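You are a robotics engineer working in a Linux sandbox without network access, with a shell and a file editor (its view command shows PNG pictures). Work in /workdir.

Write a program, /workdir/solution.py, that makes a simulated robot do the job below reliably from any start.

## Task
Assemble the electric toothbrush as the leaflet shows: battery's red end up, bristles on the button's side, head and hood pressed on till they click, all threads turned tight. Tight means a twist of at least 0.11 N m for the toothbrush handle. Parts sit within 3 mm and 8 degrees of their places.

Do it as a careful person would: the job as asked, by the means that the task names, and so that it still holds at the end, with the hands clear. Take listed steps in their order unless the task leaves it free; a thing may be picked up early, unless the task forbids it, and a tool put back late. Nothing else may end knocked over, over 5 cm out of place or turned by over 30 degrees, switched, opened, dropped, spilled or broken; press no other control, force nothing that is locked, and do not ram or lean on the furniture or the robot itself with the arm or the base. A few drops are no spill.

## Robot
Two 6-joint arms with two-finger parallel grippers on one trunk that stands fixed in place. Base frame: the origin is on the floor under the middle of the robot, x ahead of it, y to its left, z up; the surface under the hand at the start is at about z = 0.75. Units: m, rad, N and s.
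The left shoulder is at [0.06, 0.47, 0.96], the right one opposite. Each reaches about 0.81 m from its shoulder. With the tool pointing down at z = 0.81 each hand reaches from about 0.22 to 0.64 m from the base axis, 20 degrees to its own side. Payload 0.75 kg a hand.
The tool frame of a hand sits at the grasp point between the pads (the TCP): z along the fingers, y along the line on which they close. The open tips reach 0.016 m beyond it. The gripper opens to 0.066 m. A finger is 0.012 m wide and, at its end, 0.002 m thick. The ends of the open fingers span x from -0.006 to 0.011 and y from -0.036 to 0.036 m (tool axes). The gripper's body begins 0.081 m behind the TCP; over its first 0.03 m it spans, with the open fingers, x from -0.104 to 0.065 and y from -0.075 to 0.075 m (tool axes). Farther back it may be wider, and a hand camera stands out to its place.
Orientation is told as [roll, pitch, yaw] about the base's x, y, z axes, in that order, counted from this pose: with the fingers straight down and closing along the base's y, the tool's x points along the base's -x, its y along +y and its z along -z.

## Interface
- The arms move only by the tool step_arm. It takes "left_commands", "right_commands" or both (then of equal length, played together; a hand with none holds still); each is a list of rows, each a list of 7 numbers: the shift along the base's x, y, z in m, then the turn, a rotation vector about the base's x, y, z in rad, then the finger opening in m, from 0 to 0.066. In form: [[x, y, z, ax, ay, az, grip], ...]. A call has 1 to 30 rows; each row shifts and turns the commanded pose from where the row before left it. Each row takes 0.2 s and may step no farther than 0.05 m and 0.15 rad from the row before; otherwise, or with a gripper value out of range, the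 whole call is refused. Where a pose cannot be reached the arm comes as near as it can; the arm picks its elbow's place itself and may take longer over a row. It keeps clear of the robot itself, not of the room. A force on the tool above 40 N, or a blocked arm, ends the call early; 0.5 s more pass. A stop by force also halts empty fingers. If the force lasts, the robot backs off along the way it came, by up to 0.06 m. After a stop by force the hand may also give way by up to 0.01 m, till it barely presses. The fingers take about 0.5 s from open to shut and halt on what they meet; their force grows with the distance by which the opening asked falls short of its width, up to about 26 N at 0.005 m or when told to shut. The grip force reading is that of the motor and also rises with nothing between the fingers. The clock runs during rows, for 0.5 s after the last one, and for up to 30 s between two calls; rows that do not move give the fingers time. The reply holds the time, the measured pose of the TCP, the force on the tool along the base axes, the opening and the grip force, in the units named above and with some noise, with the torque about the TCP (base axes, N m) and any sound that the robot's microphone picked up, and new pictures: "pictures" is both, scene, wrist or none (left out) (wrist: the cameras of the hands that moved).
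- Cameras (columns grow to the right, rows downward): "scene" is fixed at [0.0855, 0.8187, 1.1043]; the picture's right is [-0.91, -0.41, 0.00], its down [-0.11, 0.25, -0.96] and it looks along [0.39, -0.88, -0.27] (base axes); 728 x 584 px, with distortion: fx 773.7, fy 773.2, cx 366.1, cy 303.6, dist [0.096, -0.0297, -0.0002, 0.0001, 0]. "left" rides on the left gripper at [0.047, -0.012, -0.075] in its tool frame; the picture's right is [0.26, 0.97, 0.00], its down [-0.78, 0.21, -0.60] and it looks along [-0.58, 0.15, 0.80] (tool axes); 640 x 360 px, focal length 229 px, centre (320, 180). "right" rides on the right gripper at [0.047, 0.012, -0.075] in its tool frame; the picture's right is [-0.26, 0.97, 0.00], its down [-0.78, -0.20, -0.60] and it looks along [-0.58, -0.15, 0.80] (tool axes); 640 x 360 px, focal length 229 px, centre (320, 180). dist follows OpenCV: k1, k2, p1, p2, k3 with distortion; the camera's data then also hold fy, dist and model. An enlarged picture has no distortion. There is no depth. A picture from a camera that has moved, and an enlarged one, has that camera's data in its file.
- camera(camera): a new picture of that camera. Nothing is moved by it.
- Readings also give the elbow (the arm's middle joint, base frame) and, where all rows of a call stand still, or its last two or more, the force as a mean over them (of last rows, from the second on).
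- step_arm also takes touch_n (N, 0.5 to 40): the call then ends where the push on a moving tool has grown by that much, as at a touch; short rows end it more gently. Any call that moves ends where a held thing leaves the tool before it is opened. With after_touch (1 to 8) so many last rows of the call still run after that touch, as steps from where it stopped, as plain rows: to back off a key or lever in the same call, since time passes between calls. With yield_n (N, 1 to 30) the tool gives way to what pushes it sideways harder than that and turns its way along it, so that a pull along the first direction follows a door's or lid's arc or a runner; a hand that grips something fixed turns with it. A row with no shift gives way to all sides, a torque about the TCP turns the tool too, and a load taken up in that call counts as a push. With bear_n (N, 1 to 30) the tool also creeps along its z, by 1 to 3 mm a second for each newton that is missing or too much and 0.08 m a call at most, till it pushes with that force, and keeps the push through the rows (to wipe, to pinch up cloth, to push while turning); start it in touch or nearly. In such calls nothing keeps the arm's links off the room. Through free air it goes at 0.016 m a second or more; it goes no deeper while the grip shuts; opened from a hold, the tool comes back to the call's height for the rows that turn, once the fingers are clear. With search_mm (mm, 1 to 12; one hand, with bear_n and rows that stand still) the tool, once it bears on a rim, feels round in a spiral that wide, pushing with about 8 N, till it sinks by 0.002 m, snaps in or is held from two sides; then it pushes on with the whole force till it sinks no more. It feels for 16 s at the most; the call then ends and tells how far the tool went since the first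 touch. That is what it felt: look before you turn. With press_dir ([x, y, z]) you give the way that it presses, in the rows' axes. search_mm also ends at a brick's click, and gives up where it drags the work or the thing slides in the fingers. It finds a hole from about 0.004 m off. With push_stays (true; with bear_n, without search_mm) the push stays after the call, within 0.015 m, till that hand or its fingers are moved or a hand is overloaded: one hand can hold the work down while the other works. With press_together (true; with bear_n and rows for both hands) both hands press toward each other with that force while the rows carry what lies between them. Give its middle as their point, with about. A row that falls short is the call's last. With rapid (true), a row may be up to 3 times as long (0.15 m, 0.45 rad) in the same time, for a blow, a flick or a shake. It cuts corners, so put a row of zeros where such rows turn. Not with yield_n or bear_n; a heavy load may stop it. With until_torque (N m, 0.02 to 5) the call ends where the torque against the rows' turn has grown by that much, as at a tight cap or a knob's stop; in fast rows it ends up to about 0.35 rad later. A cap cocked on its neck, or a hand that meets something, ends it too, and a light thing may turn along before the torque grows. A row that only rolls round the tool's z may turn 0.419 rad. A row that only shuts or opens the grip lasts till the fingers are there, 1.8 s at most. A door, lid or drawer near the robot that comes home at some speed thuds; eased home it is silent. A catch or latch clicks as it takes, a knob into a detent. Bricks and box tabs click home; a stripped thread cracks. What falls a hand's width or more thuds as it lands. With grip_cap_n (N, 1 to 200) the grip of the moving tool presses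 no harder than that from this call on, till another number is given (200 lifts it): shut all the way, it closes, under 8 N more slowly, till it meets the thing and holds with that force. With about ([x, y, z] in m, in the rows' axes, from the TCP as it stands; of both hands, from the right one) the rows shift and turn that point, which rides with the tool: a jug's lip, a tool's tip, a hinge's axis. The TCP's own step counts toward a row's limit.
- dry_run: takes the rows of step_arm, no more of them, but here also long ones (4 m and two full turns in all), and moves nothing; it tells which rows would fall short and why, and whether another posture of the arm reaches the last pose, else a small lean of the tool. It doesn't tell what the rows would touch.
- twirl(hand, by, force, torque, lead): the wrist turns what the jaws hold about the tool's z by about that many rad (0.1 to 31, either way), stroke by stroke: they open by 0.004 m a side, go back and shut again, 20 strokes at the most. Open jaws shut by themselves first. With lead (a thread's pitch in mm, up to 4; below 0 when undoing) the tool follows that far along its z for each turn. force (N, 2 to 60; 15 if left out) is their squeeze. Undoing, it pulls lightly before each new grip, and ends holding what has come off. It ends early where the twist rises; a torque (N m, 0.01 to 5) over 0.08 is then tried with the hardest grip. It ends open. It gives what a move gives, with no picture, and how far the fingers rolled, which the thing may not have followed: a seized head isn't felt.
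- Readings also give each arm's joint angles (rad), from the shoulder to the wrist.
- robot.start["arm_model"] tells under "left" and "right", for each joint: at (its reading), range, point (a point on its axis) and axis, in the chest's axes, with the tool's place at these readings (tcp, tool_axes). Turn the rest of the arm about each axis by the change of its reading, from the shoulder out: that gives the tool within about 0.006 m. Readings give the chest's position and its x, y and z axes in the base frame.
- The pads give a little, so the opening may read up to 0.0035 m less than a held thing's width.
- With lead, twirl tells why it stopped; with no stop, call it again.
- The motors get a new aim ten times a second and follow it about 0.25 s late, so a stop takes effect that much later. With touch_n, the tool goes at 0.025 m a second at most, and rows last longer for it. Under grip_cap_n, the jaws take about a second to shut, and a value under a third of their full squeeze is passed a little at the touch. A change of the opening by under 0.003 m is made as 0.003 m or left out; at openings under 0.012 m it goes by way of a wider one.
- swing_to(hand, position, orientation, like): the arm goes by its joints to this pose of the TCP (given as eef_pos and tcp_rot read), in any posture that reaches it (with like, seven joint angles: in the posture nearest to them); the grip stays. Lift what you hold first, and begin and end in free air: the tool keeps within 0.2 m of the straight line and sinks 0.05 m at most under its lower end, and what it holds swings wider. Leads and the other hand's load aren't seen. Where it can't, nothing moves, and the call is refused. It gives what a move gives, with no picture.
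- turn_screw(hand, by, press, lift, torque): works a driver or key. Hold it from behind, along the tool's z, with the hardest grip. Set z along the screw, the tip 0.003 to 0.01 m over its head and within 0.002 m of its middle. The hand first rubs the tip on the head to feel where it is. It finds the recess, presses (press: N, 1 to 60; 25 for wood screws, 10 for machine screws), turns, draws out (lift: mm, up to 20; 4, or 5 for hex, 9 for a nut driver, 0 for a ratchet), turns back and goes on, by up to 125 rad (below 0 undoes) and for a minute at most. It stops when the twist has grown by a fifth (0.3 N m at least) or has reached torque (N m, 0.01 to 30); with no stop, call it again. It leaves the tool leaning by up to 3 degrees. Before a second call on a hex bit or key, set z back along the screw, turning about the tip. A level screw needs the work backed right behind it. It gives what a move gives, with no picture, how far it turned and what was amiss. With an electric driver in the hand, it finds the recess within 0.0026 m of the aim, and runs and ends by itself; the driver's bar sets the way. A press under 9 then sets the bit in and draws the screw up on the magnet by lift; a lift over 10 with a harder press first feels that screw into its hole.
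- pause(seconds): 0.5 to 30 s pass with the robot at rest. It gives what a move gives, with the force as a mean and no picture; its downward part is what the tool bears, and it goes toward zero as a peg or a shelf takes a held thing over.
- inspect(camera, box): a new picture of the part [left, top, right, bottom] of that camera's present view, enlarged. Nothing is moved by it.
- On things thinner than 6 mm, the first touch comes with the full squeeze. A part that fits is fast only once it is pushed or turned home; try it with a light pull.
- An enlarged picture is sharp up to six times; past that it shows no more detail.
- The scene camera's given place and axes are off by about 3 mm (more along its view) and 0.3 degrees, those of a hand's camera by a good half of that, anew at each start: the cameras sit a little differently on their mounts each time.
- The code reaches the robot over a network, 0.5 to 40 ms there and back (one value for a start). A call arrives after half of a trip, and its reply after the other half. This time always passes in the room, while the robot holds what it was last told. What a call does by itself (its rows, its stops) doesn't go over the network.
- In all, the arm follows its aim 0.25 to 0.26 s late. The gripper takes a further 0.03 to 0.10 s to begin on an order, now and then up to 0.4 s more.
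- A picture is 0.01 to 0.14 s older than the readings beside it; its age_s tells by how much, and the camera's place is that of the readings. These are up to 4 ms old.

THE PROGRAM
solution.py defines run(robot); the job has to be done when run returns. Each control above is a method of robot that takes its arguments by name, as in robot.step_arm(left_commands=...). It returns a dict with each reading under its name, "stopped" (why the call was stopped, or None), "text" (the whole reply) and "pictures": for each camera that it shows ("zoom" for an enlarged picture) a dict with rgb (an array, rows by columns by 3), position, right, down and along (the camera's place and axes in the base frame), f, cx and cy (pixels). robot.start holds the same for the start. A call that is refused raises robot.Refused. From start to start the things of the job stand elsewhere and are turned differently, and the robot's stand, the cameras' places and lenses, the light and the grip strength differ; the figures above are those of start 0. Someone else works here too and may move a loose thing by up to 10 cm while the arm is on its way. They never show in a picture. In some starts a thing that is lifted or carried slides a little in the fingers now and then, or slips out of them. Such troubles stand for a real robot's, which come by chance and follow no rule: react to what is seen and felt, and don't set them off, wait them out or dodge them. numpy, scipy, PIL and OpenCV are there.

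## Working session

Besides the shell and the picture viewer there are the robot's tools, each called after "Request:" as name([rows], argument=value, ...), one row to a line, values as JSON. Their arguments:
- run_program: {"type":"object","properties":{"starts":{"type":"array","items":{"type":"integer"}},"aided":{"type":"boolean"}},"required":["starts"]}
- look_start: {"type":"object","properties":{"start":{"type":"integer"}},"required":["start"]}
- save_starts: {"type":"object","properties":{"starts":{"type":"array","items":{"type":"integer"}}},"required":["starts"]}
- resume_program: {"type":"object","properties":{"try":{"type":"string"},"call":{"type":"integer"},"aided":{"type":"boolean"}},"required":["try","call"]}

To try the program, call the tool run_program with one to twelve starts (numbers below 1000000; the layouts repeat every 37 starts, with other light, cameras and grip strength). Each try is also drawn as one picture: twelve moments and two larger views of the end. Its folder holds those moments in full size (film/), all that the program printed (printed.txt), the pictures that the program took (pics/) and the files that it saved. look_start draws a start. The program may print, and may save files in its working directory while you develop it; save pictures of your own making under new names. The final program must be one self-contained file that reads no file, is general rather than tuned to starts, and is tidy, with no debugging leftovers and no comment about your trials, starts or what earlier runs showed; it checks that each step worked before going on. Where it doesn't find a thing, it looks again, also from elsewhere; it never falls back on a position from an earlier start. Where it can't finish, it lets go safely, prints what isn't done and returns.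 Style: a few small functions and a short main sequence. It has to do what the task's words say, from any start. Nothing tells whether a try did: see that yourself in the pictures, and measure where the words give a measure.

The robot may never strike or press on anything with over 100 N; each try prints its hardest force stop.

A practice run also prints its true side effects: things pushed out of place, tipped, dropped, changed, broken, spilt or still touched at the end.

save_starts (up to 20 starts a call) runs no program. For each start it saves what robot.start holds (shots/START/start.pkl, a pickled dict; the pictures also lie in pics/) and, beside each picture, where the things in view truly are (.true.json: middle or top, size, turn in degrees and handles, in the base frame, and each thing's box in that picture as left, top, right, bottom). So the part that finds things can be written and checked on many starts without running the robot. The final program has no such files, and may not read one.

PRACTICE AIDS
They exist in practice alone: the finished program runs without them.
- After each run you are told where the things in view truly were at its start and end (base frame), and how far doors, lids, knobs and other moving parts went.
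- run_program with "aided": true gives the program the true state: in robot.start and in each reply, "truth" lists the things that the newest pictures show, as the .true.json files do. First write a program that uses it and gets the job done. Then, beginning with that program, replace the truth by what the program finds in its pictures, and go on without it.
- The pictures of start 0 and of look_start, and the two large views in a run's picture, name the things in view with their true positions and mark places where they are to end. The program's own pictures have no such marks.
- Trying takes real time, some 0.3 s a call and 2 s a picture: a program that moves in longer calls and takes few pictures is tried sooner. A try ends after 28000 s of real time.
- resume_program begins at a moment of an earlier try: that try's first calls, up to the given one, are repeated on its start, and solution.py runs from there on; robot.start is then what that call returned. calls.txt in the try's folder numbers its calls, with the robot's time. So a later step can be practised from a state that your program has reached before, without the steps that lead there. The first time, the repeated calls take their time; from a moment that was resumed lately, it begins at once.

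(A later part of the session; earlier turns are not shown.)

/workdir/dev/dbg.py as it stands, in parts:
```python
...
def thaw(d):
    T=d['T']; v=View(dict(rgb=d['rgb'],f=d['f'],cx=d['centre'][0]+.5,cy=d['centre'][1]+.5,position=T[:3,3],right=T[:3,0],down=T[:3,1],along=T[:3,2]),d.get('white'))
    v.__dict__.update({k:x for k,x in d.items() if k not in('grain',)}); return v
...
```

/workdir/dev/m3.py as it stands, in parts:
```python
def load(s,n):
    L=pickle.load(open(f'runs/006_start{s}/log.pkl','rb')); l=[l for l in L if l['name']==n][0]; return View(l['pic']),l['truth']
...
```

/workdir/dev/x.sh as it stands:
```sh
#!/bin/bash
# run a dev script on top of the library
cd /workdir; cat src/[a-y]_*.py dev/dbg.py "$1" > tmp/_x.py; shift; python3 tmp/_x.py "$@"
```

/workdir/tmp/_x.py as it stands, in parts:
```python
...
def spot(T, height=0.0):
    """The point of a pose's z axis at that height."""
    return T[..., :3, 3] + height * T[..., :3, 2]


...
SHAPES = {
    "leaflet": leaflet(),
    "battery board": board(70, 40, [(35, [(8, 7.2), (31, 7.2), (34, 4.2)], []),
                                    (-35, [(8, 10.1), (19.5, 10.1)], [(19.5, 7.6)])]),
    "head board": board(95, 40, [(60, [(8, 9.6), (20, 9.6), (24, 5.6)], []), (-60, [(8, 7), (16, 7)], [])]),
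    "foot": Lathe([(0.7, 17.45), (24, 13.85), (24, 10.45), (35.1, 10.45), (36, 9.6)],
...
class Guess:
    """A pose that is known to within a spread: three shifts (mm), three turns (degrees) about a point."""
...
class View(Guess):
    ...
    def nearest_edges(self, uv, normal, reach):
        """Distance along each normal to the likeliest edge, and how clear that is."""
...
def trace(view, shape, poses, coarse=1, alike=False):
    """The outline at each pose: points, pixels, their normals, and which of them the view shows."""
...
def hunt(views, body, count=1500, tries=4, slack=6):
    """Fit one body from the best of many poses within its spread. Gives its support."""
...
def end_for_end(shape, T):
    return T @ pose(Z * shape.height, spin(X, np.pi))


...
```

View /workdir/tmp/a.png

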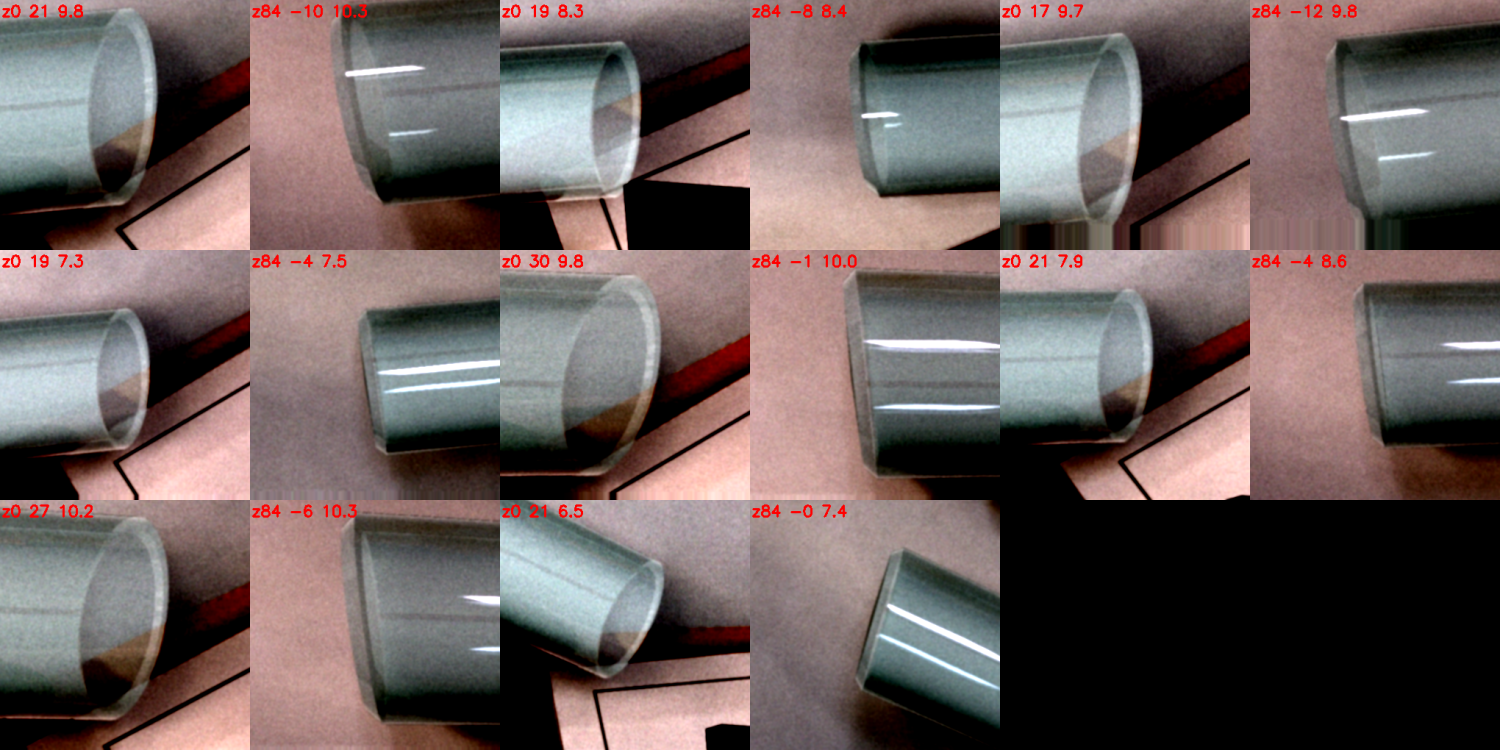

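```bash
cd /workdir && cat > dev/t32.py <<'EOF'
D=pickle.load(open('tmp/hoods.pkl','rb'))
import collections
rs=np.arange(9.5,13.01,.125); zs=np.arange(-3,4.01,.25)
W=np.zeros(len(rs)); E0=np.zeros((len(zs),len(rs))); E1=E0.copy(); cnt=0; noise=[]
for run,n,d,T in D:
    if run not in('049_117','052_117','041_49','042_49','052_120','042_48','049_152'): continue
    v=thaw(d); fits=[]
    for U in (T,end_for_end(SHAPES['hood'],T)):
        body=Guess(U,spot(U,.042),(1,1,1.5,2,2,2),SHAPES['hood']); fits.append((hunt([v],body,300,2,4),body.T))
    s,T=max(fits,key=lambda f:f[0]); cnt+=1
    def ev(sh):
        _,uv,nn,seen=(a[0] for a in trace(v,sh,T[None]))
        if seen.sum()<5: return 0
        m,c=v.nearest_edges(uv[seen],nn[seen],1); return (c*(np.abs(m)<.7)).mean()
    class G(Lathe):
        def hides(s,p,e): return np.zeros(p.shape[:2],bool)
    W+=[ev(G([(5,r),(78,r)],[],1.4)) for r in rs]
    if cnt%2: continue
    for E,z0 in((E0,0),(E1,82)):
        for i,z in enumerate(zs):
            for j,r in enumerate(rs):
                if j%2: continue
                g=G([(0,r),(5,r)],[(z0+z,r)],1.4); g.walls=[]; E[i,j]+=2*ev(g)
print(cnt); print(dict(zip(rs.round(2).tolist(),(W/cnt*100).round().astype(int).tolist())))
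print('     ',rs[::2])
for E,z0 in((E0,0),(E1,82)):
    for i,z in enumerate(zs):
        if z0 and z>-1.6 and z<3 or not z0 and abs(z)<1.1: print(f'{z0+z:6.2f}',(E[i,::2]/cnt*100).round().astype(int))
EOF
time bash dev/x.sh dev/t32.py
```

```text
43
{9.5: 15, 9.62: 17, 9.75: 18, 9.88: 15, 10.0: 23, 10.12: 44, 10.25: 27, 10.38: 12, 10.5: 13, 10.62: 13, 10.75: 13, 10.88: 13, 11.0: 14, 11.12: 16, 11.25: 19, 11.38: 24, 11.5: 35, 11.62: 39, 11.75: 15, 11.88: 53, 12.0: 78, 12.12: 30, 12.25: 9, 12.38: 9, 12.5: 9, 12.62: 8, 12.75: 7, 12.88: 6, 13.0: 6}
      [ 9.5   9.75 10.   10.25 10.5  10.75 11.   11.25 11.5  11.75 12.   12.25 12.5  12.75 13.  ]
 -1.00 [13 13 13 12 12 12 11 10 10 11 10  9  9 10 10]
 -0.75 [15 15 13 13 13 12 12 12 12 10 11 11 13 13 12]
 -0.50 [14 15 16 17 16 16 16 14 14 15 15 16 16 17 15]
 -0.25 [16 16 18 21 26 28 33 37 38 29 20 18 16 14 13]
  0.00 [16 17 20 22 25 30 28 26 30 36 49 40 32 25 20]
  0.25 [17 16 17 15 14 13 13 15 15 12 14 15 20 21 20]
  0.50 [23 22 17 16 15 13 11 11 11 10 12 11 10 11 12]
  0.75 [15 18 23 23 19 15 13 11 12 11 13 11 10  9  8]
  1.00 [10  8  7  7  8  9  9  9 10 10 12 11  9 10  9]
 80.50 [ 4  4  5  6  4  4  5  5  5  6 12 10  8  7  8]
 80.75 [ 5  5  4  5  5  5  5  5  6  7 12 11  9  8  8]
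 81.00 [ 5  5  6  5  5  6  6  8  8 10 15 12 10  9  8]
 81.25 [ 8  6  7  7  6  7  9 11 12 11 15 11 10  8  8]
 81.50 [ 8  9 11 10 13 14 14 13 10  9 13 10  8  9  8]
 81.75 [10 13 26 32 27 20 15 12 10  9 13 10 10 10 13]
 82.00 [15 20 21 11  9  8 10 12 13 11 16 13 16 16 17]
 82.25 [13  8  6  5  6  7  8 10 11 18 36 33 25 20 14]
 82.50 [ 8  7  7  7  7  9 10 14 22 29 30 17 12 11 10]
 82.75 [ 7  7  7  8  9 12 16 17 20 17 12 11 11 11 12]
 83.00 [ 7  9 10 11 13 15 13 12 14 12 11 11 13 14 13]
 83.25 [ 9  9 11 13 10  8 10 13 11 11 13 13 13 11 11]
 83.50 [11 10  9  8  8  9 14 14 16 15 14 12 11 10  9]
 83.75 [ 9  8  9 11 10 18 19 19 17 14 12 11  9  8  7]
 84.00 [ 8 10 13 24 44 36 24 16 11 10  9  8  7  7  6]
 84.25 [16 22 28 28 16  9  8  8  8  7  7  7  6  6  6]
 84.50 [21 19 17 10  7  8  8  6  7  6  7  7  6  6  5]
 84.75 [14 12  9  8  7  7  7  6  7  6  7  6  7  6  6]
real	0m22.254s
user	0m21.146s
sys	0m0.774s
```

```bash
cd /workdir && wc -l src/* dev/f1.py dev/dbg.py && cat dev/b.sh dev/f1.py dev/dbg.py
```

```text
   125 src/a_geom.py
   147 src/b_shapes.py
   249 src/c_vision.py
    53 src/d_kin.py
   276 src/e_arm.py
   223 src/f_bench.py
   137 src/g_find.py
   104 src/h_survey.py
   103 src/i_parts.py
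   157 src/j_grips.py
   177 src/k_handling.py
   389 src/l_build.py
    87 src/m_main.py
     1 dev/f1.py
   134 dev/dbg.py
  2362 total
#!/bin/bash
cd /workdir; cat src/[a-y]_*.py dev/dbg.py "$@" > solution.py; python3 -m pyflakes solution.py 2>/dev/null | grep -v "imported but\|redefinition" | head; python3 -c "import ast;ast.parse(open('solution.py').read())"
run=guarded(lambda robot: steps(Bench(robot)))
import pickle, glob, json, sys, time
np.set_printoptions(precision=3, suppress=True, linewidth=200)
def bright(rgb): return np.clip((rgb[:,:,::-1]/max(np.percentile(rgb,98),20))**.75*255,0,255).astype('uint8').copy()
def overlay(view,items,zoom=1,im=None,r=12):
    im=bright(view.rgb) if im is None else im
    im[view.free==0,0]=90
    if zoom!=1: im=cv2.resize(im,None,fx=zoom,fy=zoom,interpolation=cv2.INTER_CUBIC)
    for shape,T in items:
        _,uv,n,seen=(a[0] for a in trace(view,shape,T[None]))
        if seen.sum()==0: continue
        miss,clear=view.nearest_edges(uv[seen],n[seen],2.5)
        for p,m,c in zip(uv[seen],miss,clear):
            cv2.circle(im,tuple(np.round(((p+.5)*zoom-.5)*16).astype(int).tolist()),r,(0,255,0) if c>.25 and abs(m)<1.5 else (0,0,255),-1,cv2.LINE_AA,4)
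    return im
def tile(ims,cols,path,size=None):
    if size: ims=[cv2.resize(i,None,fx=min(size[0]/i.shape[1],size[1]/i.shape[0]),fy=min(size[0]/i.shape[1],size[1]/i.shape[0]),interpolation=cv2.INTER_AREA) for i in ims]
    H=max(i.shape[0] for i in ims); W=max(i.shape[1] for i in ims)
    ims=[np.pad(i,((0,H-i.shape[0]),(0,W-i.shape[1]),(0,0))) for i in ims]; ims+=[ims[0]*0]*(-len(ims)%cols)
    cv2.imwrite(path,np.vstack([np.hstack(ims[i:i+cols]) for i in range(0,len(ims),cols)]))
NAMES={'toothbrush leaflet':'leaflet','battery board':'battery board','brush head board':'head board','toothbrush foot':'foot','toothbrush battery':'battery','toothbrush handle':'handle','colour ring':'ring','brush head':'head','toothbrush hood':'hood'}
def truth(s):
    th={}
    for c in ('scene','left','right'):
        for t in json.load(open(f'/workdir/shots/{s%37}/pics/000_{c}.true.json'))['things']: 
            if t['name'] in NAMES: th[NAMES[t['name']]]=t
    return th
def tpose(t): return pose([*t['centre'][:2],t['centre'][2]-t['size'][2]/2],turn(Z*t['yaw']*DEG))
read=lambda r,h: pose(r[h+'_eef_pos'],Rotation.from_euler('xyz',r[h+'_tcp_rot']).as_matrix()@TOOL_DOWN)
def freeze(v): return {k:x for k,x in v.__dict__.items() if k not in('tone','maps','unclaimed')}
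def thaw(d):
    T=d['T']; v=View(dict(rgb=d['rgb'],f=d['f'],cx=d['centre'][0]+.5,cy=d['centre'][1]+.5,position=T[:3,3],right=T[:3,0],down=T[:3,1],along=T[:3,2]),d.get('white'))
    v.__dict__.update({k:x for k,x in d.items() if k not in('grain',)}); return v
def grid_near(c,r,s): return grid((c[0]-r,c[0]+r),(c[1]-r,c[1]+r),s)
MAXCALLS=1000
class Stop(BaseException): pass
class Counted:
    def __init__(s,robot): s.r=robot; s.n=0; s.Refused=robot.Refused; s.start=robot.start
    def __getattr__(s,k):
        f=getattr(s.r,k)
        def g(**a):
            s.n+=1
            if s.n>MAXCALLS: raise Stop('too many calls')
            s.last=f(**a); return s.last
        return g
View.__getstate__=freeze
View.__setstate__=lambda s,d: s.__dict__.update(thaw(d).__dict__)
import copyreg, traceback
def _pk(o): return dict(o.__dict__)
def keep(bench,tag):
    r=bench.robot; d=dict(at=bench.at,scene_fix=bench.scene_fix,n=r.n,more={k:v for k,v in bench.__dict__.items() if k not in('robot','arms','shapes','at','scene_fix','fixed','dbg')},
        arms=[{k:(v if k!='sightings' else [dict(T=x.T,reading=x.reading,q=x.q,certainty=x.certainty,white=getattr(x,'white',150)) for x in v]) for k,v in a.__dict__.items() if k not in('robot','lens','reply')}|{'lens':freeze(a.lens)} for a in bench.arms])
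    pickle.dump(d,open(f'keep_{tag}.pkl','wb')); say(f'[{tag} @{r.n} t={time.process_time():.0f} {__import__("resource").getrusage(0).ru_maxrss//1024}MB]')
def restore(robot,path):
    import types
    d=pickle.load(open(path,'rb')); b=Bench.__new__(Bench); b.robot=robot; b.shapes=dict(SHAPES); b.at=d['at']; b.scene_fix=d['scene_fix']; b.unexplored=0; b.mishaps=0; b.arms=[]; b.__dict__.update(d['more']); robot.n=d['n']
    for x in d['arms']:
        a=Arm.__new__(Arm); a.white=160; a.__dict__.update(x); a.robot=robot; a.lens=thaw(x['lens']); a.sightings=[types.SimpleNamespace(**s) for s in x['sightings']]; a.note(robot.start); b.arms.append(a)
    if not hasattr(b,'built'): b.built={'foot':0}
    for a in b.arms: a.__dict__.setdefault('clicked',False); a.__dict__.setdefault('knows_fingers',True)
    if len(b.built)>1: b.note_seat(*list(b.built.items())[-1])
    return b
def guarded(f):
    def run(robot):
        try: f(Counted(robot))
        except BaseException as e: print('EXC',repr(e)[:300],[(t.name,t.lineno) for t in traceback.extract_tb(e.__traceback__)[-5:]])
    return run
def save_views(path,views,extra=None): pickle.dump(([freeze(v) for v in views],extra),open(path,'wb'))
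def load_views(path):
    V,x=pickle.load(open(path,'rb')); return [thaw(v) for v in V],x
PICS=[]; QUIET=set()
def LOG(tag,name,view=None,bodies=(),value=None,**kw):
    if view is not None and not isinstance(view,View): view,value=None,view
    f=lambda v: np.round(np.array(v,float),2 if np.abs(v).max()<1.001 else 1).tolist()
    if view is not None:
        n=len(PICS); PICS.append(1)
        im=overlay(view,[(b.shape,b.T) for b in bodies],r=14); cv2.putText(im,f'{n} {tag} {name}',(5,20),0,.7,(0,255,255),2); cv2.imwrite(f'v{n:03d}.jpg',im)
        pickle.dump((freeze(view),[(b.T,b.expected) for b in bodies]),open(f'v{n:03d}.pkl','wb'))
    open('log.txt','a').write(' '.join([str(len(PICS)-1) if view is not None else '-',tag,name]+([str(f(value))] if value is not None else [])+[f'{k}={f(v)}'.replace(' ','') for k,v in kw.items()])+'\n')

_adv=Arm.advance
def _advance(s,T,point,way,*a,**k):
    L=[]; f=s.shift
    def sh(*x,**y):
        f(*x,**y); m=s.miss(T,point)*1e3; L.append(f'{m@way:.1f}/{norm(across(m,way)):.1f}')
    s.shift=sh
    try: return _adv(s,T,point,way,*a,**k)
    finally: del s.shift; open('log.txt','a').write('   adv '+' '.join(L)+'\n')
Arm.advance=_advance
_act=Arm.act
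def _act2(s,control,aim,**k):
    try: return _act(s,control,aim,**k)
    finally:
        x={a:b for a,b in s.reply.items() if not a.startswith(('left','right','chest','time_s','text','pictures','truth','stops so')) and b}
        if x: open('log.txt','a').write(f'   !{s.robot.n} {control} {x}\n')
Arm.act=_act2
def peek(bench,arm,tag,low=0,high=.2):
    st=bench.shapes['foot']; v=bench.picture(arm,place(bench.at['foot'],np.array([(x,y,z) for x in(-.02,.02) for y in(-.02,.02) for z in(low,high)])))
    LOG(tag,'',v,[])
def true_now(bench,*names):
    r=bench.robot.camera(camera='scene'); open('log.txt','a').write('   truth '+str([(NAMES[t['name']],t['centre'],t['yaw'],t['tilt']) for t in r['truth'] if NAMES.get(t['name']) in names])+'\n')

def say(*a): open('log.txt','a').write('   '+' '.join(str(x) for x in a)+'\n')
def which(robot): return min(range(37),key=lambda s: sum(norm(np.array(t['centre'])-truth(s).get(NAMES[t['name']],t)['centre']) for t in robot.start.get('truth',[]) if t['name'] in NAMES and 'board' in t['name'] or 'leaflet' in t['name']))
def tail(r): return r['text'].split('chest axes')[-1][62:500].replace('\n',' ')
def resume(robot):
    import os
    q=np.r_[tuple(np.delete(robot.start[s+'_joint angles'],2) for s in('left','right'))]; best=[]
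    for f in sorted(glob.glob('/workdir/runs/*/keep_*.pkl'),key=os.path.getmtime,reverse=True)[:200]:
        d=pickle.load(open(f,'rb'))
        best.append((np.abs(np.r_[d['arms'][0]['q'],d['arms'][1]['q']]-q).sum()+len(best)*1e-6,f))
    e,f=min(best); print('from',f[14:],round(e,3)); return restore(robot,f)

KEEP=keep
def true_all(bench,tag):
    r=bench.robot.camera(camera='scene')
    if 'truth' in r: say('TRUTH',tag,' '.join(f"{NAMES[t['name']]}{[round(c*1e3) for c in t['centre']]}y{t['yaw']:.0f}t{t['tilt']}".replace(' ','') for t in r['truth'] if NAMES.get(t['name']) in PARTS))

def SAVE(bench,views): save_views(f'views{bench.robot.n}.pkl',views,bench.at)
def TRACE(bench,e):
    say('MISHAP',f'@{bench.robot.n}',repr(e)[:200],' '.join(f'{t.name}:{t.lineno}' for t in traceback.extract_tb(e.__traceback__)[1:][-6:])); true_all(bench,'mishap'); keep(bench,f'm{bench.robot.n}')
    bench.total=getattr(bench,'total',0)+1
    if bench.total>=LIMIT or not isinstance(e,Mishap) and bench.total>=2: raise Stop('enough')
LIMIT=3
def steps(bench,first=0,last=99):
    for k,(what,*step) in enumerate(STEPS):
        if first<=k<=last:
            bench.step=k
            if k: keep(bench,f's{k}')
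            print(f'{k}@{bench.robot.n}',end=' ')
            if not persevere(bench,*step): print('FAILED',what); break
            true_all(bench,what)
            if k==0: say('AT',{n:(spot(T,SHAPES[n].height/2)*1e3).round().astype(int).tolist() for n,T in bench.at.items() if n in PARTS})
    else: print('DONE')
    keep(bench,'end'); clear_hands(bench)
```

```bash
cd /workdir && cat src/a_geom.py src/b_shapes.py
```

```text
import contextlib
import functools
import itertools
from collections import namedtuple

import cv2
import numpy as np
from scipy.spatial.transform import Rotation

MM = 1e-3
DEG = np.pi / 180
X, Y, Z = np.eye(3)
DESK = 0.75
RNG = np.random.default_rng(0)


class Mishap(Exception):
    """Something went otherwise than planned."""


class Defeat(Exception):
    """Something went wrong that trying again does not put right."""


# ---------------------------------------------------------------- geometry

def norm(v):
    return np.linalg.norm(v, axis=-1)


def unit(v):
    v = np.asarray(v, float)
    return v / (norm(v)[..., None] + 1e-12)


def turn(rotvec):
    return Rotation.from_rotvec(rotvec).as_matrix()


def rotvec(R):
    return Rotation.from_matrix(R).as_rotvec()


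def across(v, axis):
    return v - (v * axis).sum(-1, keepdims=True) * axis


def wrap(a):
    return (a + np.pi) % (2 * np.pi) - np.pi


def heading(a):
    return np.stack([np.cos(a), np.sin(a), 0 * a], -1)


def bearing(v):
    return np.arctan2(v[..., 1], v[..., 0])


def angle(a, b):
    return np.arccos(np.clip((unit(a) * unit(b)).sum(-1), -1, 1))


def arc(a, b):
    """The shortest rotation that takes direction a to direction b."""
    return turn(unit(np.cross(a, b)) * angle(a, b))


def pose(p=(0, 0, 0), R=np.eye(3)):
    p, R = np.asarray(p, float), np.asarray(R, float)
    T = np.zeros(np.broadcast_shapes(p.shape[:-1], R.shape[:-2]) + (4, 4))
    T[..., :3, :3], T[..., :3, 3], T[..., 3, 3] = R, p, 1
    return T


def moved(T, shift):
    return pose(shift) @ T


def lift(height):
    return pose(Z * height * MM)


def spin(axis, angles):
    angles = np.asarray(angles, float)
    return turn(angles.reshape(-1, 1) * axis).reshape(angles.shape + (3, 3))


def spun(T, angles):
    """T turned round its own z."""
    return T @ pose(R=spin(Z, angles))


def along(p, axis):
    """Poses at p whose z is the given axis."""
    z = unit(axis)
    x = unit(np.cross(np.where(np.abs(z[..., 2:]) > 0.9, Y, Z), z))
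    return pose(p, np.stack([x, np.cross(z, x), z], -1))


def inv(T):
    return np.linalg.inv(T)


def place(T, points):
    return np.asarray(points) @ np.swapaxes(T[..., :3, :3], -1, -2) + (
        T[..., :3, 3] if np.ndim(points) == 1 else T[..., None, :3, 3])


def spot(T, height=0.0):
    """The point of a pose's z axis at that height."""
    return T[..., :3, 3] + height * T[..., :3, 2]


def nudge(T, step, about):
    """T shifted by step[:3] and turned by step[3:] about a point."""
    R = turn(step[..., 3:])
    return pose(about + step[..., :3] - R @ about, R) @ T


def offset(A, B, about):
    """The step for which nudge(B, step, about) is A."""
    D = A @ inv(B)
    return np.r_[place(D, about) - about, rotvec(D[:3, :3])]


# ----------------------------------------------- shapes (given in millimetres)
# Each gives its outline as seen from an eye, tells what it hides, and lists its
# solids: pose, half sizes, and the radius by which they are rounded about z.

class Lathe:
    """A turned solid round z, with its profile and visible rims as (height, radius)."""

    def __init__(self, profile, rims, gap):
        self.profile, self.rims, self.gap = np.array(profile) * MM, np.array(rims) * MM, gap * MM
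        self.walls = [(*a, *b) for a, b in zip(self.profile, self.profile[1:]) if b[0] - a[0] > 2.5 * MM]
        self.solids = [(pose(Z * (z0 + z1) / 2), Z * (z1 - z0 + MM) / 2, max(r0, r1))
                       for z0, r0, z1, r1 in self.walls]
        self.height, self.radius = self.profile.max(0)

    def outline(self, eye, coarse):
        rho, phi = norm(eye[:, :2]), bearing(eye)
        parts = []
        for z0, r0, z1, r1 in self.walls:
            k = (r0 + (r1 - r0) / (z1 - z0) * (eye[:, 2] - z0)) / (rho + 1e-9)
            t = midpoints((z1 - z0) / (self.gap * coarse) + 1)[:, None]
            for side in (1, -1):
                out = heading(phi + side * np.arccos(np.clip(k, -1, 1)))[:, None]
                run = out * (r1 - r0) + Z * (z1 - z0)
                parts.append((out * r0 + Z * z0 + t * run, unit(run) + 0 * t,
                              np.repeat(np.abs(k)[:, None] < 1, len(t), 1)))
        for z, r in self.rims:
            out = heading(phi[:, None] + 2 * np.pi * midpoints(max(8, 2 * np.pi * r / (self.gap * coarse))))
            parts.append((out * r + Z * z, np.cross(Z, out), np.ones(out.shape[:2], bool)))
        return joined(parts)

    def wall(self, z):
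        return np.interp(z, *self.profile.T, left=0, right=0)

    def hides(self, points, eye):
        d = eye[:, None] - points
        hidden = norm(points[..., :2]) < 0.97 * np.minimum(*(self.wall(points[..., 2] + dz * MM) for dz in (-0.3, 0.3)))
        for z, r in self.profile:
            t = (z - points[..., 2]) / (d[..., 2] + 1e-12)
            miss = np.hypot(points[..., 0] + t * d[..., 0], points[..., 1] + t * d[..., 1])
            hidden |= (t > 1e-5) & (t < 1) & (miss < r - 0.1 * MM)
        t = -(points[..., :2] * d[..., :2]).sum(-1) / ((d[..., :2] ** 2).sum(-1) + 1e-12)
        nearest = points + np.clip(t, 0, 1)[..., None] * d
        return hidden | (t > 1e-4) & (norm(nearest[..., :2]) < 0.97 * self.wall(nearest[..., 2]))


class Lines:
    """Straight edges (from, to, the side from which they are seen) on an optional box."""

    def __init__(self, edges, gap, box=None):
        self.points, self.tangents, self.sides = np.moveaxis(np.array(
            [((a + t * (b - a)) * MM, unit(b - a), side) for a, b, side in np.array(edges, float)
             for t in midpoints(norm(b - a) / gap + 1)]), 1, 0)
        self.solids = [(pose(np.array(box[0]) * MM, spin(X, box[2])), np.array(box[1]) * MM, 0)] if box else []

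    def outline(self, eye, coarse):
        points = self.points[::coarse] + 0 * eye[:, None]
        return points, 0 * points + self.tangents[::coarse], ((eye[:, None] - points) * self.sides[::coarse]).sum(-1) >= 0

    def hides(self, points, eye):
        return np.zeros(points.shape[:2], bool)


class Group:
    """Several shapes, each with its pose, and screens that only hide them."""

    def __init__(self, members, height=0, radius=0, screens=()):
        self.members, self.height, self.radius, self.screens = members, height * MM, radius * MM, screens
        self.solids = [(T @ P, half, r) for shape, T in members for P, half, r in shape.solids]

    def outline(self, eye, coarse):
        parts = []
        for shape, T in self.members:
            points, tangents, seen = shape.outline(place(inv(T), eye), coarse)
            parts.append((place(T, points), tangents @ T[:3, :3].T, seen))
        return joined(parts)

    def hides(self, points, eye):
        return np.any([shape.hides(place(inv(T), points), place(inv(T), eye))
                       for shape, T in (*self.members, *self.screens)], 0)


def midpoints(count):
    return (np.arange(int(count)) + 0.5) / int(count)


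def joined(parts):
    return [np.concatenate(a, 1) for a in zip(*parts)]


def board(a, b, pegs):
    corners = [(a, b), (-a, b), (-a, -b), (a, -b)]
    edges = []
    for p, q in zip(corners, corners[1:] + corners[:1]):
        out = unit([p[0] + q[0], p[1] + q[1], 0])
        edges += [((*p, 7), (*q, 7), -out), ((*p, 0.5), (*q, 0.5), out)]
    plank = Lines(edges, 2.5, ((0, 0, 4), (a, b, 4), 0))
    return Group([(plank, pose())] + [(Lathe(profile, profile + rims, 2.5), pose(X * x * MM))
                                      for x, profile, rims in pegs], 8, a)


def leaflet():
    def on_face(x, up, behind=0):
        return np.array([x, -94.3, 2.7]) + spin(X, -30 * DEG) @ (0, behind, up)

    rows = [((-w, up), (w, up)) for w, up in ((210, 0), (200, 7), (200, 139), (200, 270.5), (210, 301.5))]
    columns = [((x, 7), (x, 270.5)) for x in (-200.5, -100.5, 0, 100.5, 200.5)]
    sides = [((x, 0), (x, 301.5)) for x in (-210, 210)]
    edges = [(on_face(*a), on_face(*b), (0, -0.87, 0.5)) for a, b in rows + columns + sides]
    return Group([(Lines(edges, 8, (on_face(0, 150, 50), (211, 50, 153), -30 * DEG)), pose())], 265, 210)


def brush_head():
    """The bristles point along -y."""
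    stem = Lathe([(0, 6.65), (9.5, 6.35), (30.5, 3.3), (42.8, 2.6)], [(0, 6.65)], 0.6)
    edges = [((0, -2.5, z), (0, -8.45, z), (0, 0, 0)) for z in (47.35, 62.65)]
    plate = np.array([(2.9, 0, 43.8), (4.8, 0, 48.6), (4.8, 0, 60.5), (4.2, 0, 62.7), (2.6, 0, 64.1), (0, 0, 64.5)])
    for side in (1, -1):
        for a, b in zip(plate * (side, 1, 1), plate[1:] * (side, 1, 1)):
            edges += [(a + Y * y, b + Y * y, unit(np.cross(Y * side, b - a)) + Y * np.sign(y)) for y in (-1, 2.4)]
    for x, count in ((-2.9, 5), (0, 7), (2.9, 5)):
        for z in 55 + 2.2 * (np.arange(count) - count // 2):
            tuft = 1.15 * heading(np.arange(9) * np.pi / 4)[:, [0, 2, 1]] + (x, -8.45, z)
            edges += [(a, b, (0.1 * x, -1, 0)) for a, b in zip(tuft, tuft[1:]) if abs(a[2] - b[2]) > 0.5]
    return Group([(stem, pose()), (Lines(edges, 0.6, ((0, -3, 54), (4.8, 5.5, 10.5), 0)), pose())], 64.5, 6.65)


SHAPES = {
    "leaflet": leaflet(),
    "battery board": board(70, 40, [(35, [(8, 7.2), (31, 7.2), (34, 4.2)], []),
                                    (-35, [(8, 10.1), (19.5, 10.1)], [(19.5, 7.6)])]),
    "head board": board(95, 40, [(60, [(8, 9.6), (20, 9.6), (24, 5.6)], []), (-60, [(8, 7), (16, 7)], [])]),
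    "foot": Lathe([(0.7, 17.45), (24, 13.85), (24, 10.45), (35.1, 10.45), (36, 9.6)],
                  [(0.7, 17.45), (24, 13.85), (24, 10.45), (36, 9.6), (36, 8.3)], 1.2),
    "battery": Lathe([(0.5, 7.1), (48, 7.1), (48.5, 6.5), (48.5, 2.75), (50, 2.75)],
                     [(0.5, 7.1), (37, 7.1), (48, 7.1), (50, 2.75)], 1),
    "handle": Lathe([(0, 13.85), (25, 13.9), (50, 13.55), (75, 12.05), (75, 9.85), (82, 9.85), (83, 8.9),
                     (83, 5), (89, 5), (90, 4), (90, 1.55), (107.5, 1.55)],
                    [(0, 13.85), (0, 10.6), (75, 12.05), (75, 9.85), (82, 9.85), (83, 5), (89, 5)], 1.4),
    "ring": Lathe([(0, 8.25), (7.8, 8.25)], [(0, 8.25), (7.8, 8.25), (7.8, 6.1)], 0.7),
    "head": brush_head(),
    "hood": Lathe([(0, 12), (82.4, 12), (84, 10.5)], [(0, 12), (82.4, 12), (84, 10.5)], 1.4),
}
OPEN_FINGERS = Lines([((a[0], side * a[1], a[2]), (b[0], side * b[1], b[2]), (0, 0, 0))
                      for side in (1, -1) for a, b in (((8.84, 32.44, 14.58), (-0.6, 32.44, 14.5)),
                                                       ((-0.6, 32.44, 14.5), (-14.85, 36.32, -25.5)),
                                                       ((8.84, 34.86, 14.58), (12.61, 42.28, -3.42)))], 0.7)
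```

```bash
cd /workdir && cat src/c_vision.py
```

```text
# ------------------------------------------------------------------- vision

class Guess:
    """A pose that is known to within a spread: three shifts (mm), three turns (degrees) about a point."""

    def __init__(self, T, about, spread, shape=None, axes=np.eye(3)):
        self.shape = shape
        self.expect(T, about, spread, axes)

    def expect(self, T, about, spread, axes=np.eye(3)):
        self.T = self.expected = T
        self.about = np.array(about)
        self.root = np.kron(np.eye(2), axes) * spread * np.repeat([MM, DEG], 3)

    def draw(self, count):
        return nudge(self.T, RNG.normal(size=(count, 6)) @ self.root.T * np.linspace(0, 1.6, count)[:, None] ** 0.3,
                     self.about)


class View(Guess):
    """One picture with its camera, and the edges that it shows."""

    def __init__(self, picture, white=None):
        self.rgb, self.f = picture["rgb"], picture["f"]
        self.centre = np.array([picture["cx"], picture["cy"]]) - 0.5
        if "dist" in picture:
            K = np.array([[self.f, 0, self.centre[0]], [0, self.f, self.centre[1]], [0, 0, 1]])
            self.rgb = cv2.undistort(self.rgb, K, np.array(picture["dist"], float))
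        u, _, v = np.linalg.svd(np.array([picture[k] for k in ("right", "down", "along")]).T)
        super().__init__(pose(picture["position"], u @ v), picture["position"], (3, 3, 3, 0.3, 0.3, 0.3))
        self.size = np.array(self.rgb.shape[1::-1])
        self.free = np.ones(self.rgb.shape[:2], np.uint8)
        self.white = white or max(float(np.percentile(self.rgb, 90)), 30)
        light = np.sqrt(self.rgb.astype(np.float32) / self.white + 0.03)
        r, g, b = np.moveaxis(light, 2, 0)
        self.tone = cv2.GaussianBlur(np.dstack([(r + g + b) / 3, 1.3 * (r - g), g - b]), (0, 0), 0.8)
        slope = np.abs(np.diff(cv2.blur(self.tone, (1, 5)), axis=1))
        self.grain = max(float(np.median(norm(slope))) * 2.5, 0.002)
        self.maps = {}

    def depth(self, points):
        return (points - self.T[:3, 3]) @ self.T[:3, 2]

    def project(self, points):
        q = (points - self.T[:3, 3]) @ self.T[:3, :3]
        return self.f * q[..., :2] / np.maximum(q[..., 2:], 1e-3) + self.centre

    def ray(self, uv):
        q = (np.asarray(uv, float) - self.centre) / self.f
        return np.concatenate([q, np.ones(q.shape[:-1] + (1,))], -1) @ self.T[:3, :3].T

    def pixels(self, uv):
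        """Column, row and whether the picture shows that place."""
        u, v = np.moveaxis(np.clip(np.rint(uv), 0, self.size - 1).astype(int), -1, 0)
        return u, v, (np.minimum(u, v) > 3) & (u < self.size[0] - 4) & (v < self.size[1] - 4) & (self.free[v, u] > 0)

    def cover(self, points):
        """Disregard what the hull of these points covers."""
        if self.depth(points).min() > 3 * MM:
            hull = cv2.convexHull(self.project(points).astype(np.int32))
            cv2.fillConvexPoly(self.free, hull, 0)
            cv2.polylines(self.free, [hull], True, 0, 7)

    def edge_maps(self, slack):
        """For 12 directions, how clear an edge lies within slack pixels."""
        if slack not in self.maps:
            tone = cv2.GaussianBlur(self.tone, (0, 0), 0.8)
            gx, gy = cv2.Sobel(tone, -1, 1, 0, scale=1 / 8), cv2.Sobel(tone, -1, 0, 1, scale=1 / 8)
            xx, xy, yy = (gx * gx).sum(2), (gx * gy).sum(2), (gy * gy).sum(2)
            maps = []
            for c, s, _ in heading(np.arange(12) * np.pi / 12).astype(np.float32):
                square = np.maximum(xx * c * c + 2 * xy * c * s + yy * s * s, 0)
                crosswise, lengthwise = np.sqrt(square), np.sqrt(np.maximum(xx + yy - square, 0))
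                m = np.maximum(crosswise - 1.5 * lengthwise - 0.3 * self.grain, 0) / (crosswise + self.grain)
                m = cv2.dilate(cv2.blur(m * self.free, (3, 3)), np.ones((slack + 1 | 1,) * 2, np.uint8))
                maps.append(cv2.GaussianBlur(m, (0, 0), slack / 2.5))
            self.maps[slack] = np.array(maps, np.float16)
        return self.maps[slack]

    def nearest_edges(self, uv, normal, reach):
        """Distance along each normal to the likeliest edge, and how clear that is."""
        s = np.arange(-np.ceil(reach) - 1, np.ceil(reach) + 1.1, 0.5)
        profile = 0
        for side in (-3, -1.5, 0, 1.5, 3):
            at = uv[:, None] + normal[:, None] * s[:, None] + (side * normal[:, ::-1] * (1, -1))[:, None]
            profile = profile + cv2.remap(self.tone, at.astype(np.float32), None, cv2.INTER_CUBIC,
                                          borderMode=cv2.BORDER_REPLICATE) / 5
        slope, s = norm(profile[:, 2:] - profile[:, :-2]), s[2:-2]
        before, here, after = slope[:, :-2], slope[:, 1:-1], slope[:, 2:]
        clear = np.maximum(here - 0.6 * self.grain, 0) / (here + self.grain)
        clear *= (here >= before) & (here > after)
        k = np.arange(len(uv)), (clear * np.exp(-1.5 * (s / reach) ** 2)).argmax(1)
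        fine = 0.25 * (before[k] - after[k]) / np.minimum(before[k] - 2 * here[k] + after[k], -1e-9)
        return s[k[1]] + np.clip(fine, -0.5, 0.5), clear[k]


def trace(view, shape, poses, coarse=1, alike=False):
    """The outline at each pose: points, pixels, their normals, and which of them the view shows."""
    eye = place(inv(poses[:1] if alike else poses), view.T[:3, 3])
    points, tangents, seen = shape.outline(eye, coarse)
    if len(eye) == 1:
        seen = seen & ~shape.hides(points, eye)
    points, tangents = place(poses, points), tangents @ np.swapaxes(poses[:, :3, :3], 1, 2)
    uv = view.project(points)
    normal = unit(view.project(points + 1e-4 * tangents) - uv)[..., ::-1] * (1, -1)
    return points, uv, normal, seen & view.pixels(uv)[2]


def rate(views, shape, poses, slack, alike=False):
    """A rough edge score for many poses at once."""
    scores = []
    for batch in np.array_split(poses, len(poses) // 1000 + 1):
        total = count = 0
        for view in views:
            _, uv, normal, seen = trace(view, shape, batch, 4, alike)
            u, v, _ = view.pixels(uv)
            direction = np.rint(bearing(normal) * 12 / np.pi).astype(int) % 12
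            total = total + (view.edge_maps(slack)[direction, v, u] * seen).sum(1, float)
            count = count + seen.sum(1)
        scores.append(total / (count + 8))
    return np.concatenate(scores)


def edge_terms(view, body, others, reach):
    """Normal equations for a step that lays the body's outline on the edges, and its support."""
    points, uv, normal, seen = (a[0] for a in trace(view, body.shape, body.T[None]))
    for other in others:
        seen &= ~other.shape.hides(place(inv(other.T), points[None]), place(inv(other.T), view.T[None, :3, 3]))[0]
    if seen.sum() < 5:
        return np.zeros((6, 6)), np.zeros(6), (0, 0)
    points, uv, normal = points[seen], uv[seen], normal[seen]
    miss, clear = view.nearest_edges(uv, normal, reach)
    weight = clear * np.clip(1 - (miss / reach) ** 2, 0, 1) ** 2
    push = np.c_[normal * view.f, -((uv - view.centre) * normal).sum(1)] @ view.T[:3, :3].T
    push /= view.depth(points)[:, None]
    J = np.c_[push, np.cross(points - body.about, push)]
    A = J.T * weight / reach ** 2
    return A @ J, A @ miss, (weight.sum(), seen.sum())


def adjust(views, bodies, reaches=(4, 3, 2.5, 2, 2), cameras=True, seen_at=None):
    """Fit the bodies, and the cameras with them, to the edges. Gives each body's support from 0 to 1.
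    With seen_at, the first round takes the edges at which each view alone shows each body, where it does."""
    guesses = list(bodies) + list(views) * cameras
    for reach in reaches:
        H, g = np.zeros((len(guesses), 6, len(guesses), 6)), np.zeros((len(guesses), 6))
        tally = np.zeros((len(bodies), len(views), 2))
        for i, guess in enumerate(guesses):
            H[i, :, i] = inv(guess.root @ guess.root.T)
            g[i] = H[i, :, i] @ offset(guess.expected, guess.T, guess.about)
        for i, body in enumerate(bodies):
            others = [b for b in bodies if b is not body and norm((b.about - body.about)[:2]) < 0.15]
            for k, view in enumerate(views):
                there = body if seen_at is None else seen_at.get((body, view))
                if there is None:
                    continue
                A, b, tally[i, k] = edge_terms(view, there, others, reach)
                b = b + A @ offset(there.T, body.T, body.about)
                lever = np.eye(6)
                lever[:3, 3:] = np.cross(np.eye(3), body.about - view.about).T
                links = [(i, np.eye(6)), (len(bodies) + k, -lever)][:1 + cameras]
                for m, P in links:
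                    g[m] += P.T @ b
                    for n, Q in links:
                        H[m, :, n] += P.T @ A @ Q
        steps = np.linalg.solve(H.reshape(g.size, g.size), g.ravel()).reshape(-1, 6)
        for i, guess in enumerate(guesses):
            guess.T, guess.certainty = nudge(guess.T, steps[i], guess.about), H[i, :, i]
        seen_at = None
    for view, (weight, count) in zip(views, tally.sum(0)):
        view.support = weight / (count + 25)
    return tally[..., 0].sum(1) / (tally[..., 1].sum(1) + 25)


def hunt(views, body, count=1500, tries=4, slack=6):
    """Fit one body from the best of many poses within its spread. Gives its support."""
    poses = body.draw(count)
    results = []
    for body.T in poses[np.argsort(-rate(views, body.shape, poses, slack, alike=True))[:tries]]:
        support, = adjust(views, [body], (1.5 * slack, slack, 4, 3, 2.5, 2, 2), cameras=False)
        results.append((support, body.T))
    support, body.T = max(results, key=lambda result: result[0])
    return support


def register(view, shape, T, count=1500):
    """Move the camera so that it sees the shape at T. Gives the support."""
    body = Guess(T, view.about, 1, shape)
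    body.root = view.root
    support = hunt([view], body, count)
    view.T = T @ inv(body.T) @ view.T
    return support


def screened(body, other):
    """The body's shape, less what the other hides of it."""
    return Group([(body.shape, pose())], screens=[(other.shape, inv(body.T) @ other.T)])


def hunt_alone(view, body, shape, roots):
    """Finds of a body in one view, within each spread in turn till one is good; the best first, and None last."""
    needed, finds = 0.25, [None]
    for count, root in zip((2000, 5000), roots):
        alone = Guess(body.T, body.about, 1, shape)
        alone.root = root
        support = hunt([view], alone, count, 4, 7) if needed < 0.55 else 0
        if support > needed:
            needed, finds, alone.shape = support + 0.1, [alone] + finds, body.shape
    return finds


def settle(views, bodies, options):
    """Fit the bodies and the cameras together, from the finds that suit each other best. Gives the supports."""
    start = {guess: guess.T for guess in bodies + views}

    def fit(finds):
        for guess, T in start.items():
            guess.T = T
        return adjust(views, bodies, (2.5, 6, 4, 3, 2.5, 2, 2), seen_at=finds)

    choices = [dict(zip(options, finds)) for finds in itertools.product(*options.values())]
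    return fit(max(choices, key=lambda choice: fit(choice).sum() + 0.02 * (choice is choices[0])))


def match(views, body):
    """Fit a body and the cameras to each other, hunting as far afield as both are unsure. Gives the support."""
    options = {}
    for view in views:
        carried = np.eye(6)
        carried[:3, 3:] = np.cross(np.eye(3), body.about - view.about).T
        both = np.hstack([body.root, carried @ view.root])
        root = np.linalg.cholesky(both @ both.T)
        options[body, view] = hunt_alone(view, body, body.shape, (root, 2.5 * root))
    return settle(views, [body], options)[0]


def match_pair(views, part, base, carrier):
    """Fit the cameras to the base, then a part that goes with the carrier: a camera or the base. Gives the supports."""
    whole, base.shape = base.shape, screened(base, part)
    match(views, base)
    base.shape, correction = whole, carrier.T @ inv(carrier.expected)
    part.T = part.expected = correction @ part.expected
    part.about = place(correction, part.about)
    options = {(base, view): [base] for view in views}
    for view in views:
        spread = part.root @ part.root.T + np.diag([1, 1, 1, 0, 0, 0]) * (1.5 * MM * (view is not carrier)) ** 2
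        options[part, view] = hunt_alone(view, part, screened(part, base), [np.linalg.cholesky(spread)])
    return settle(views, [part, base], options)
```

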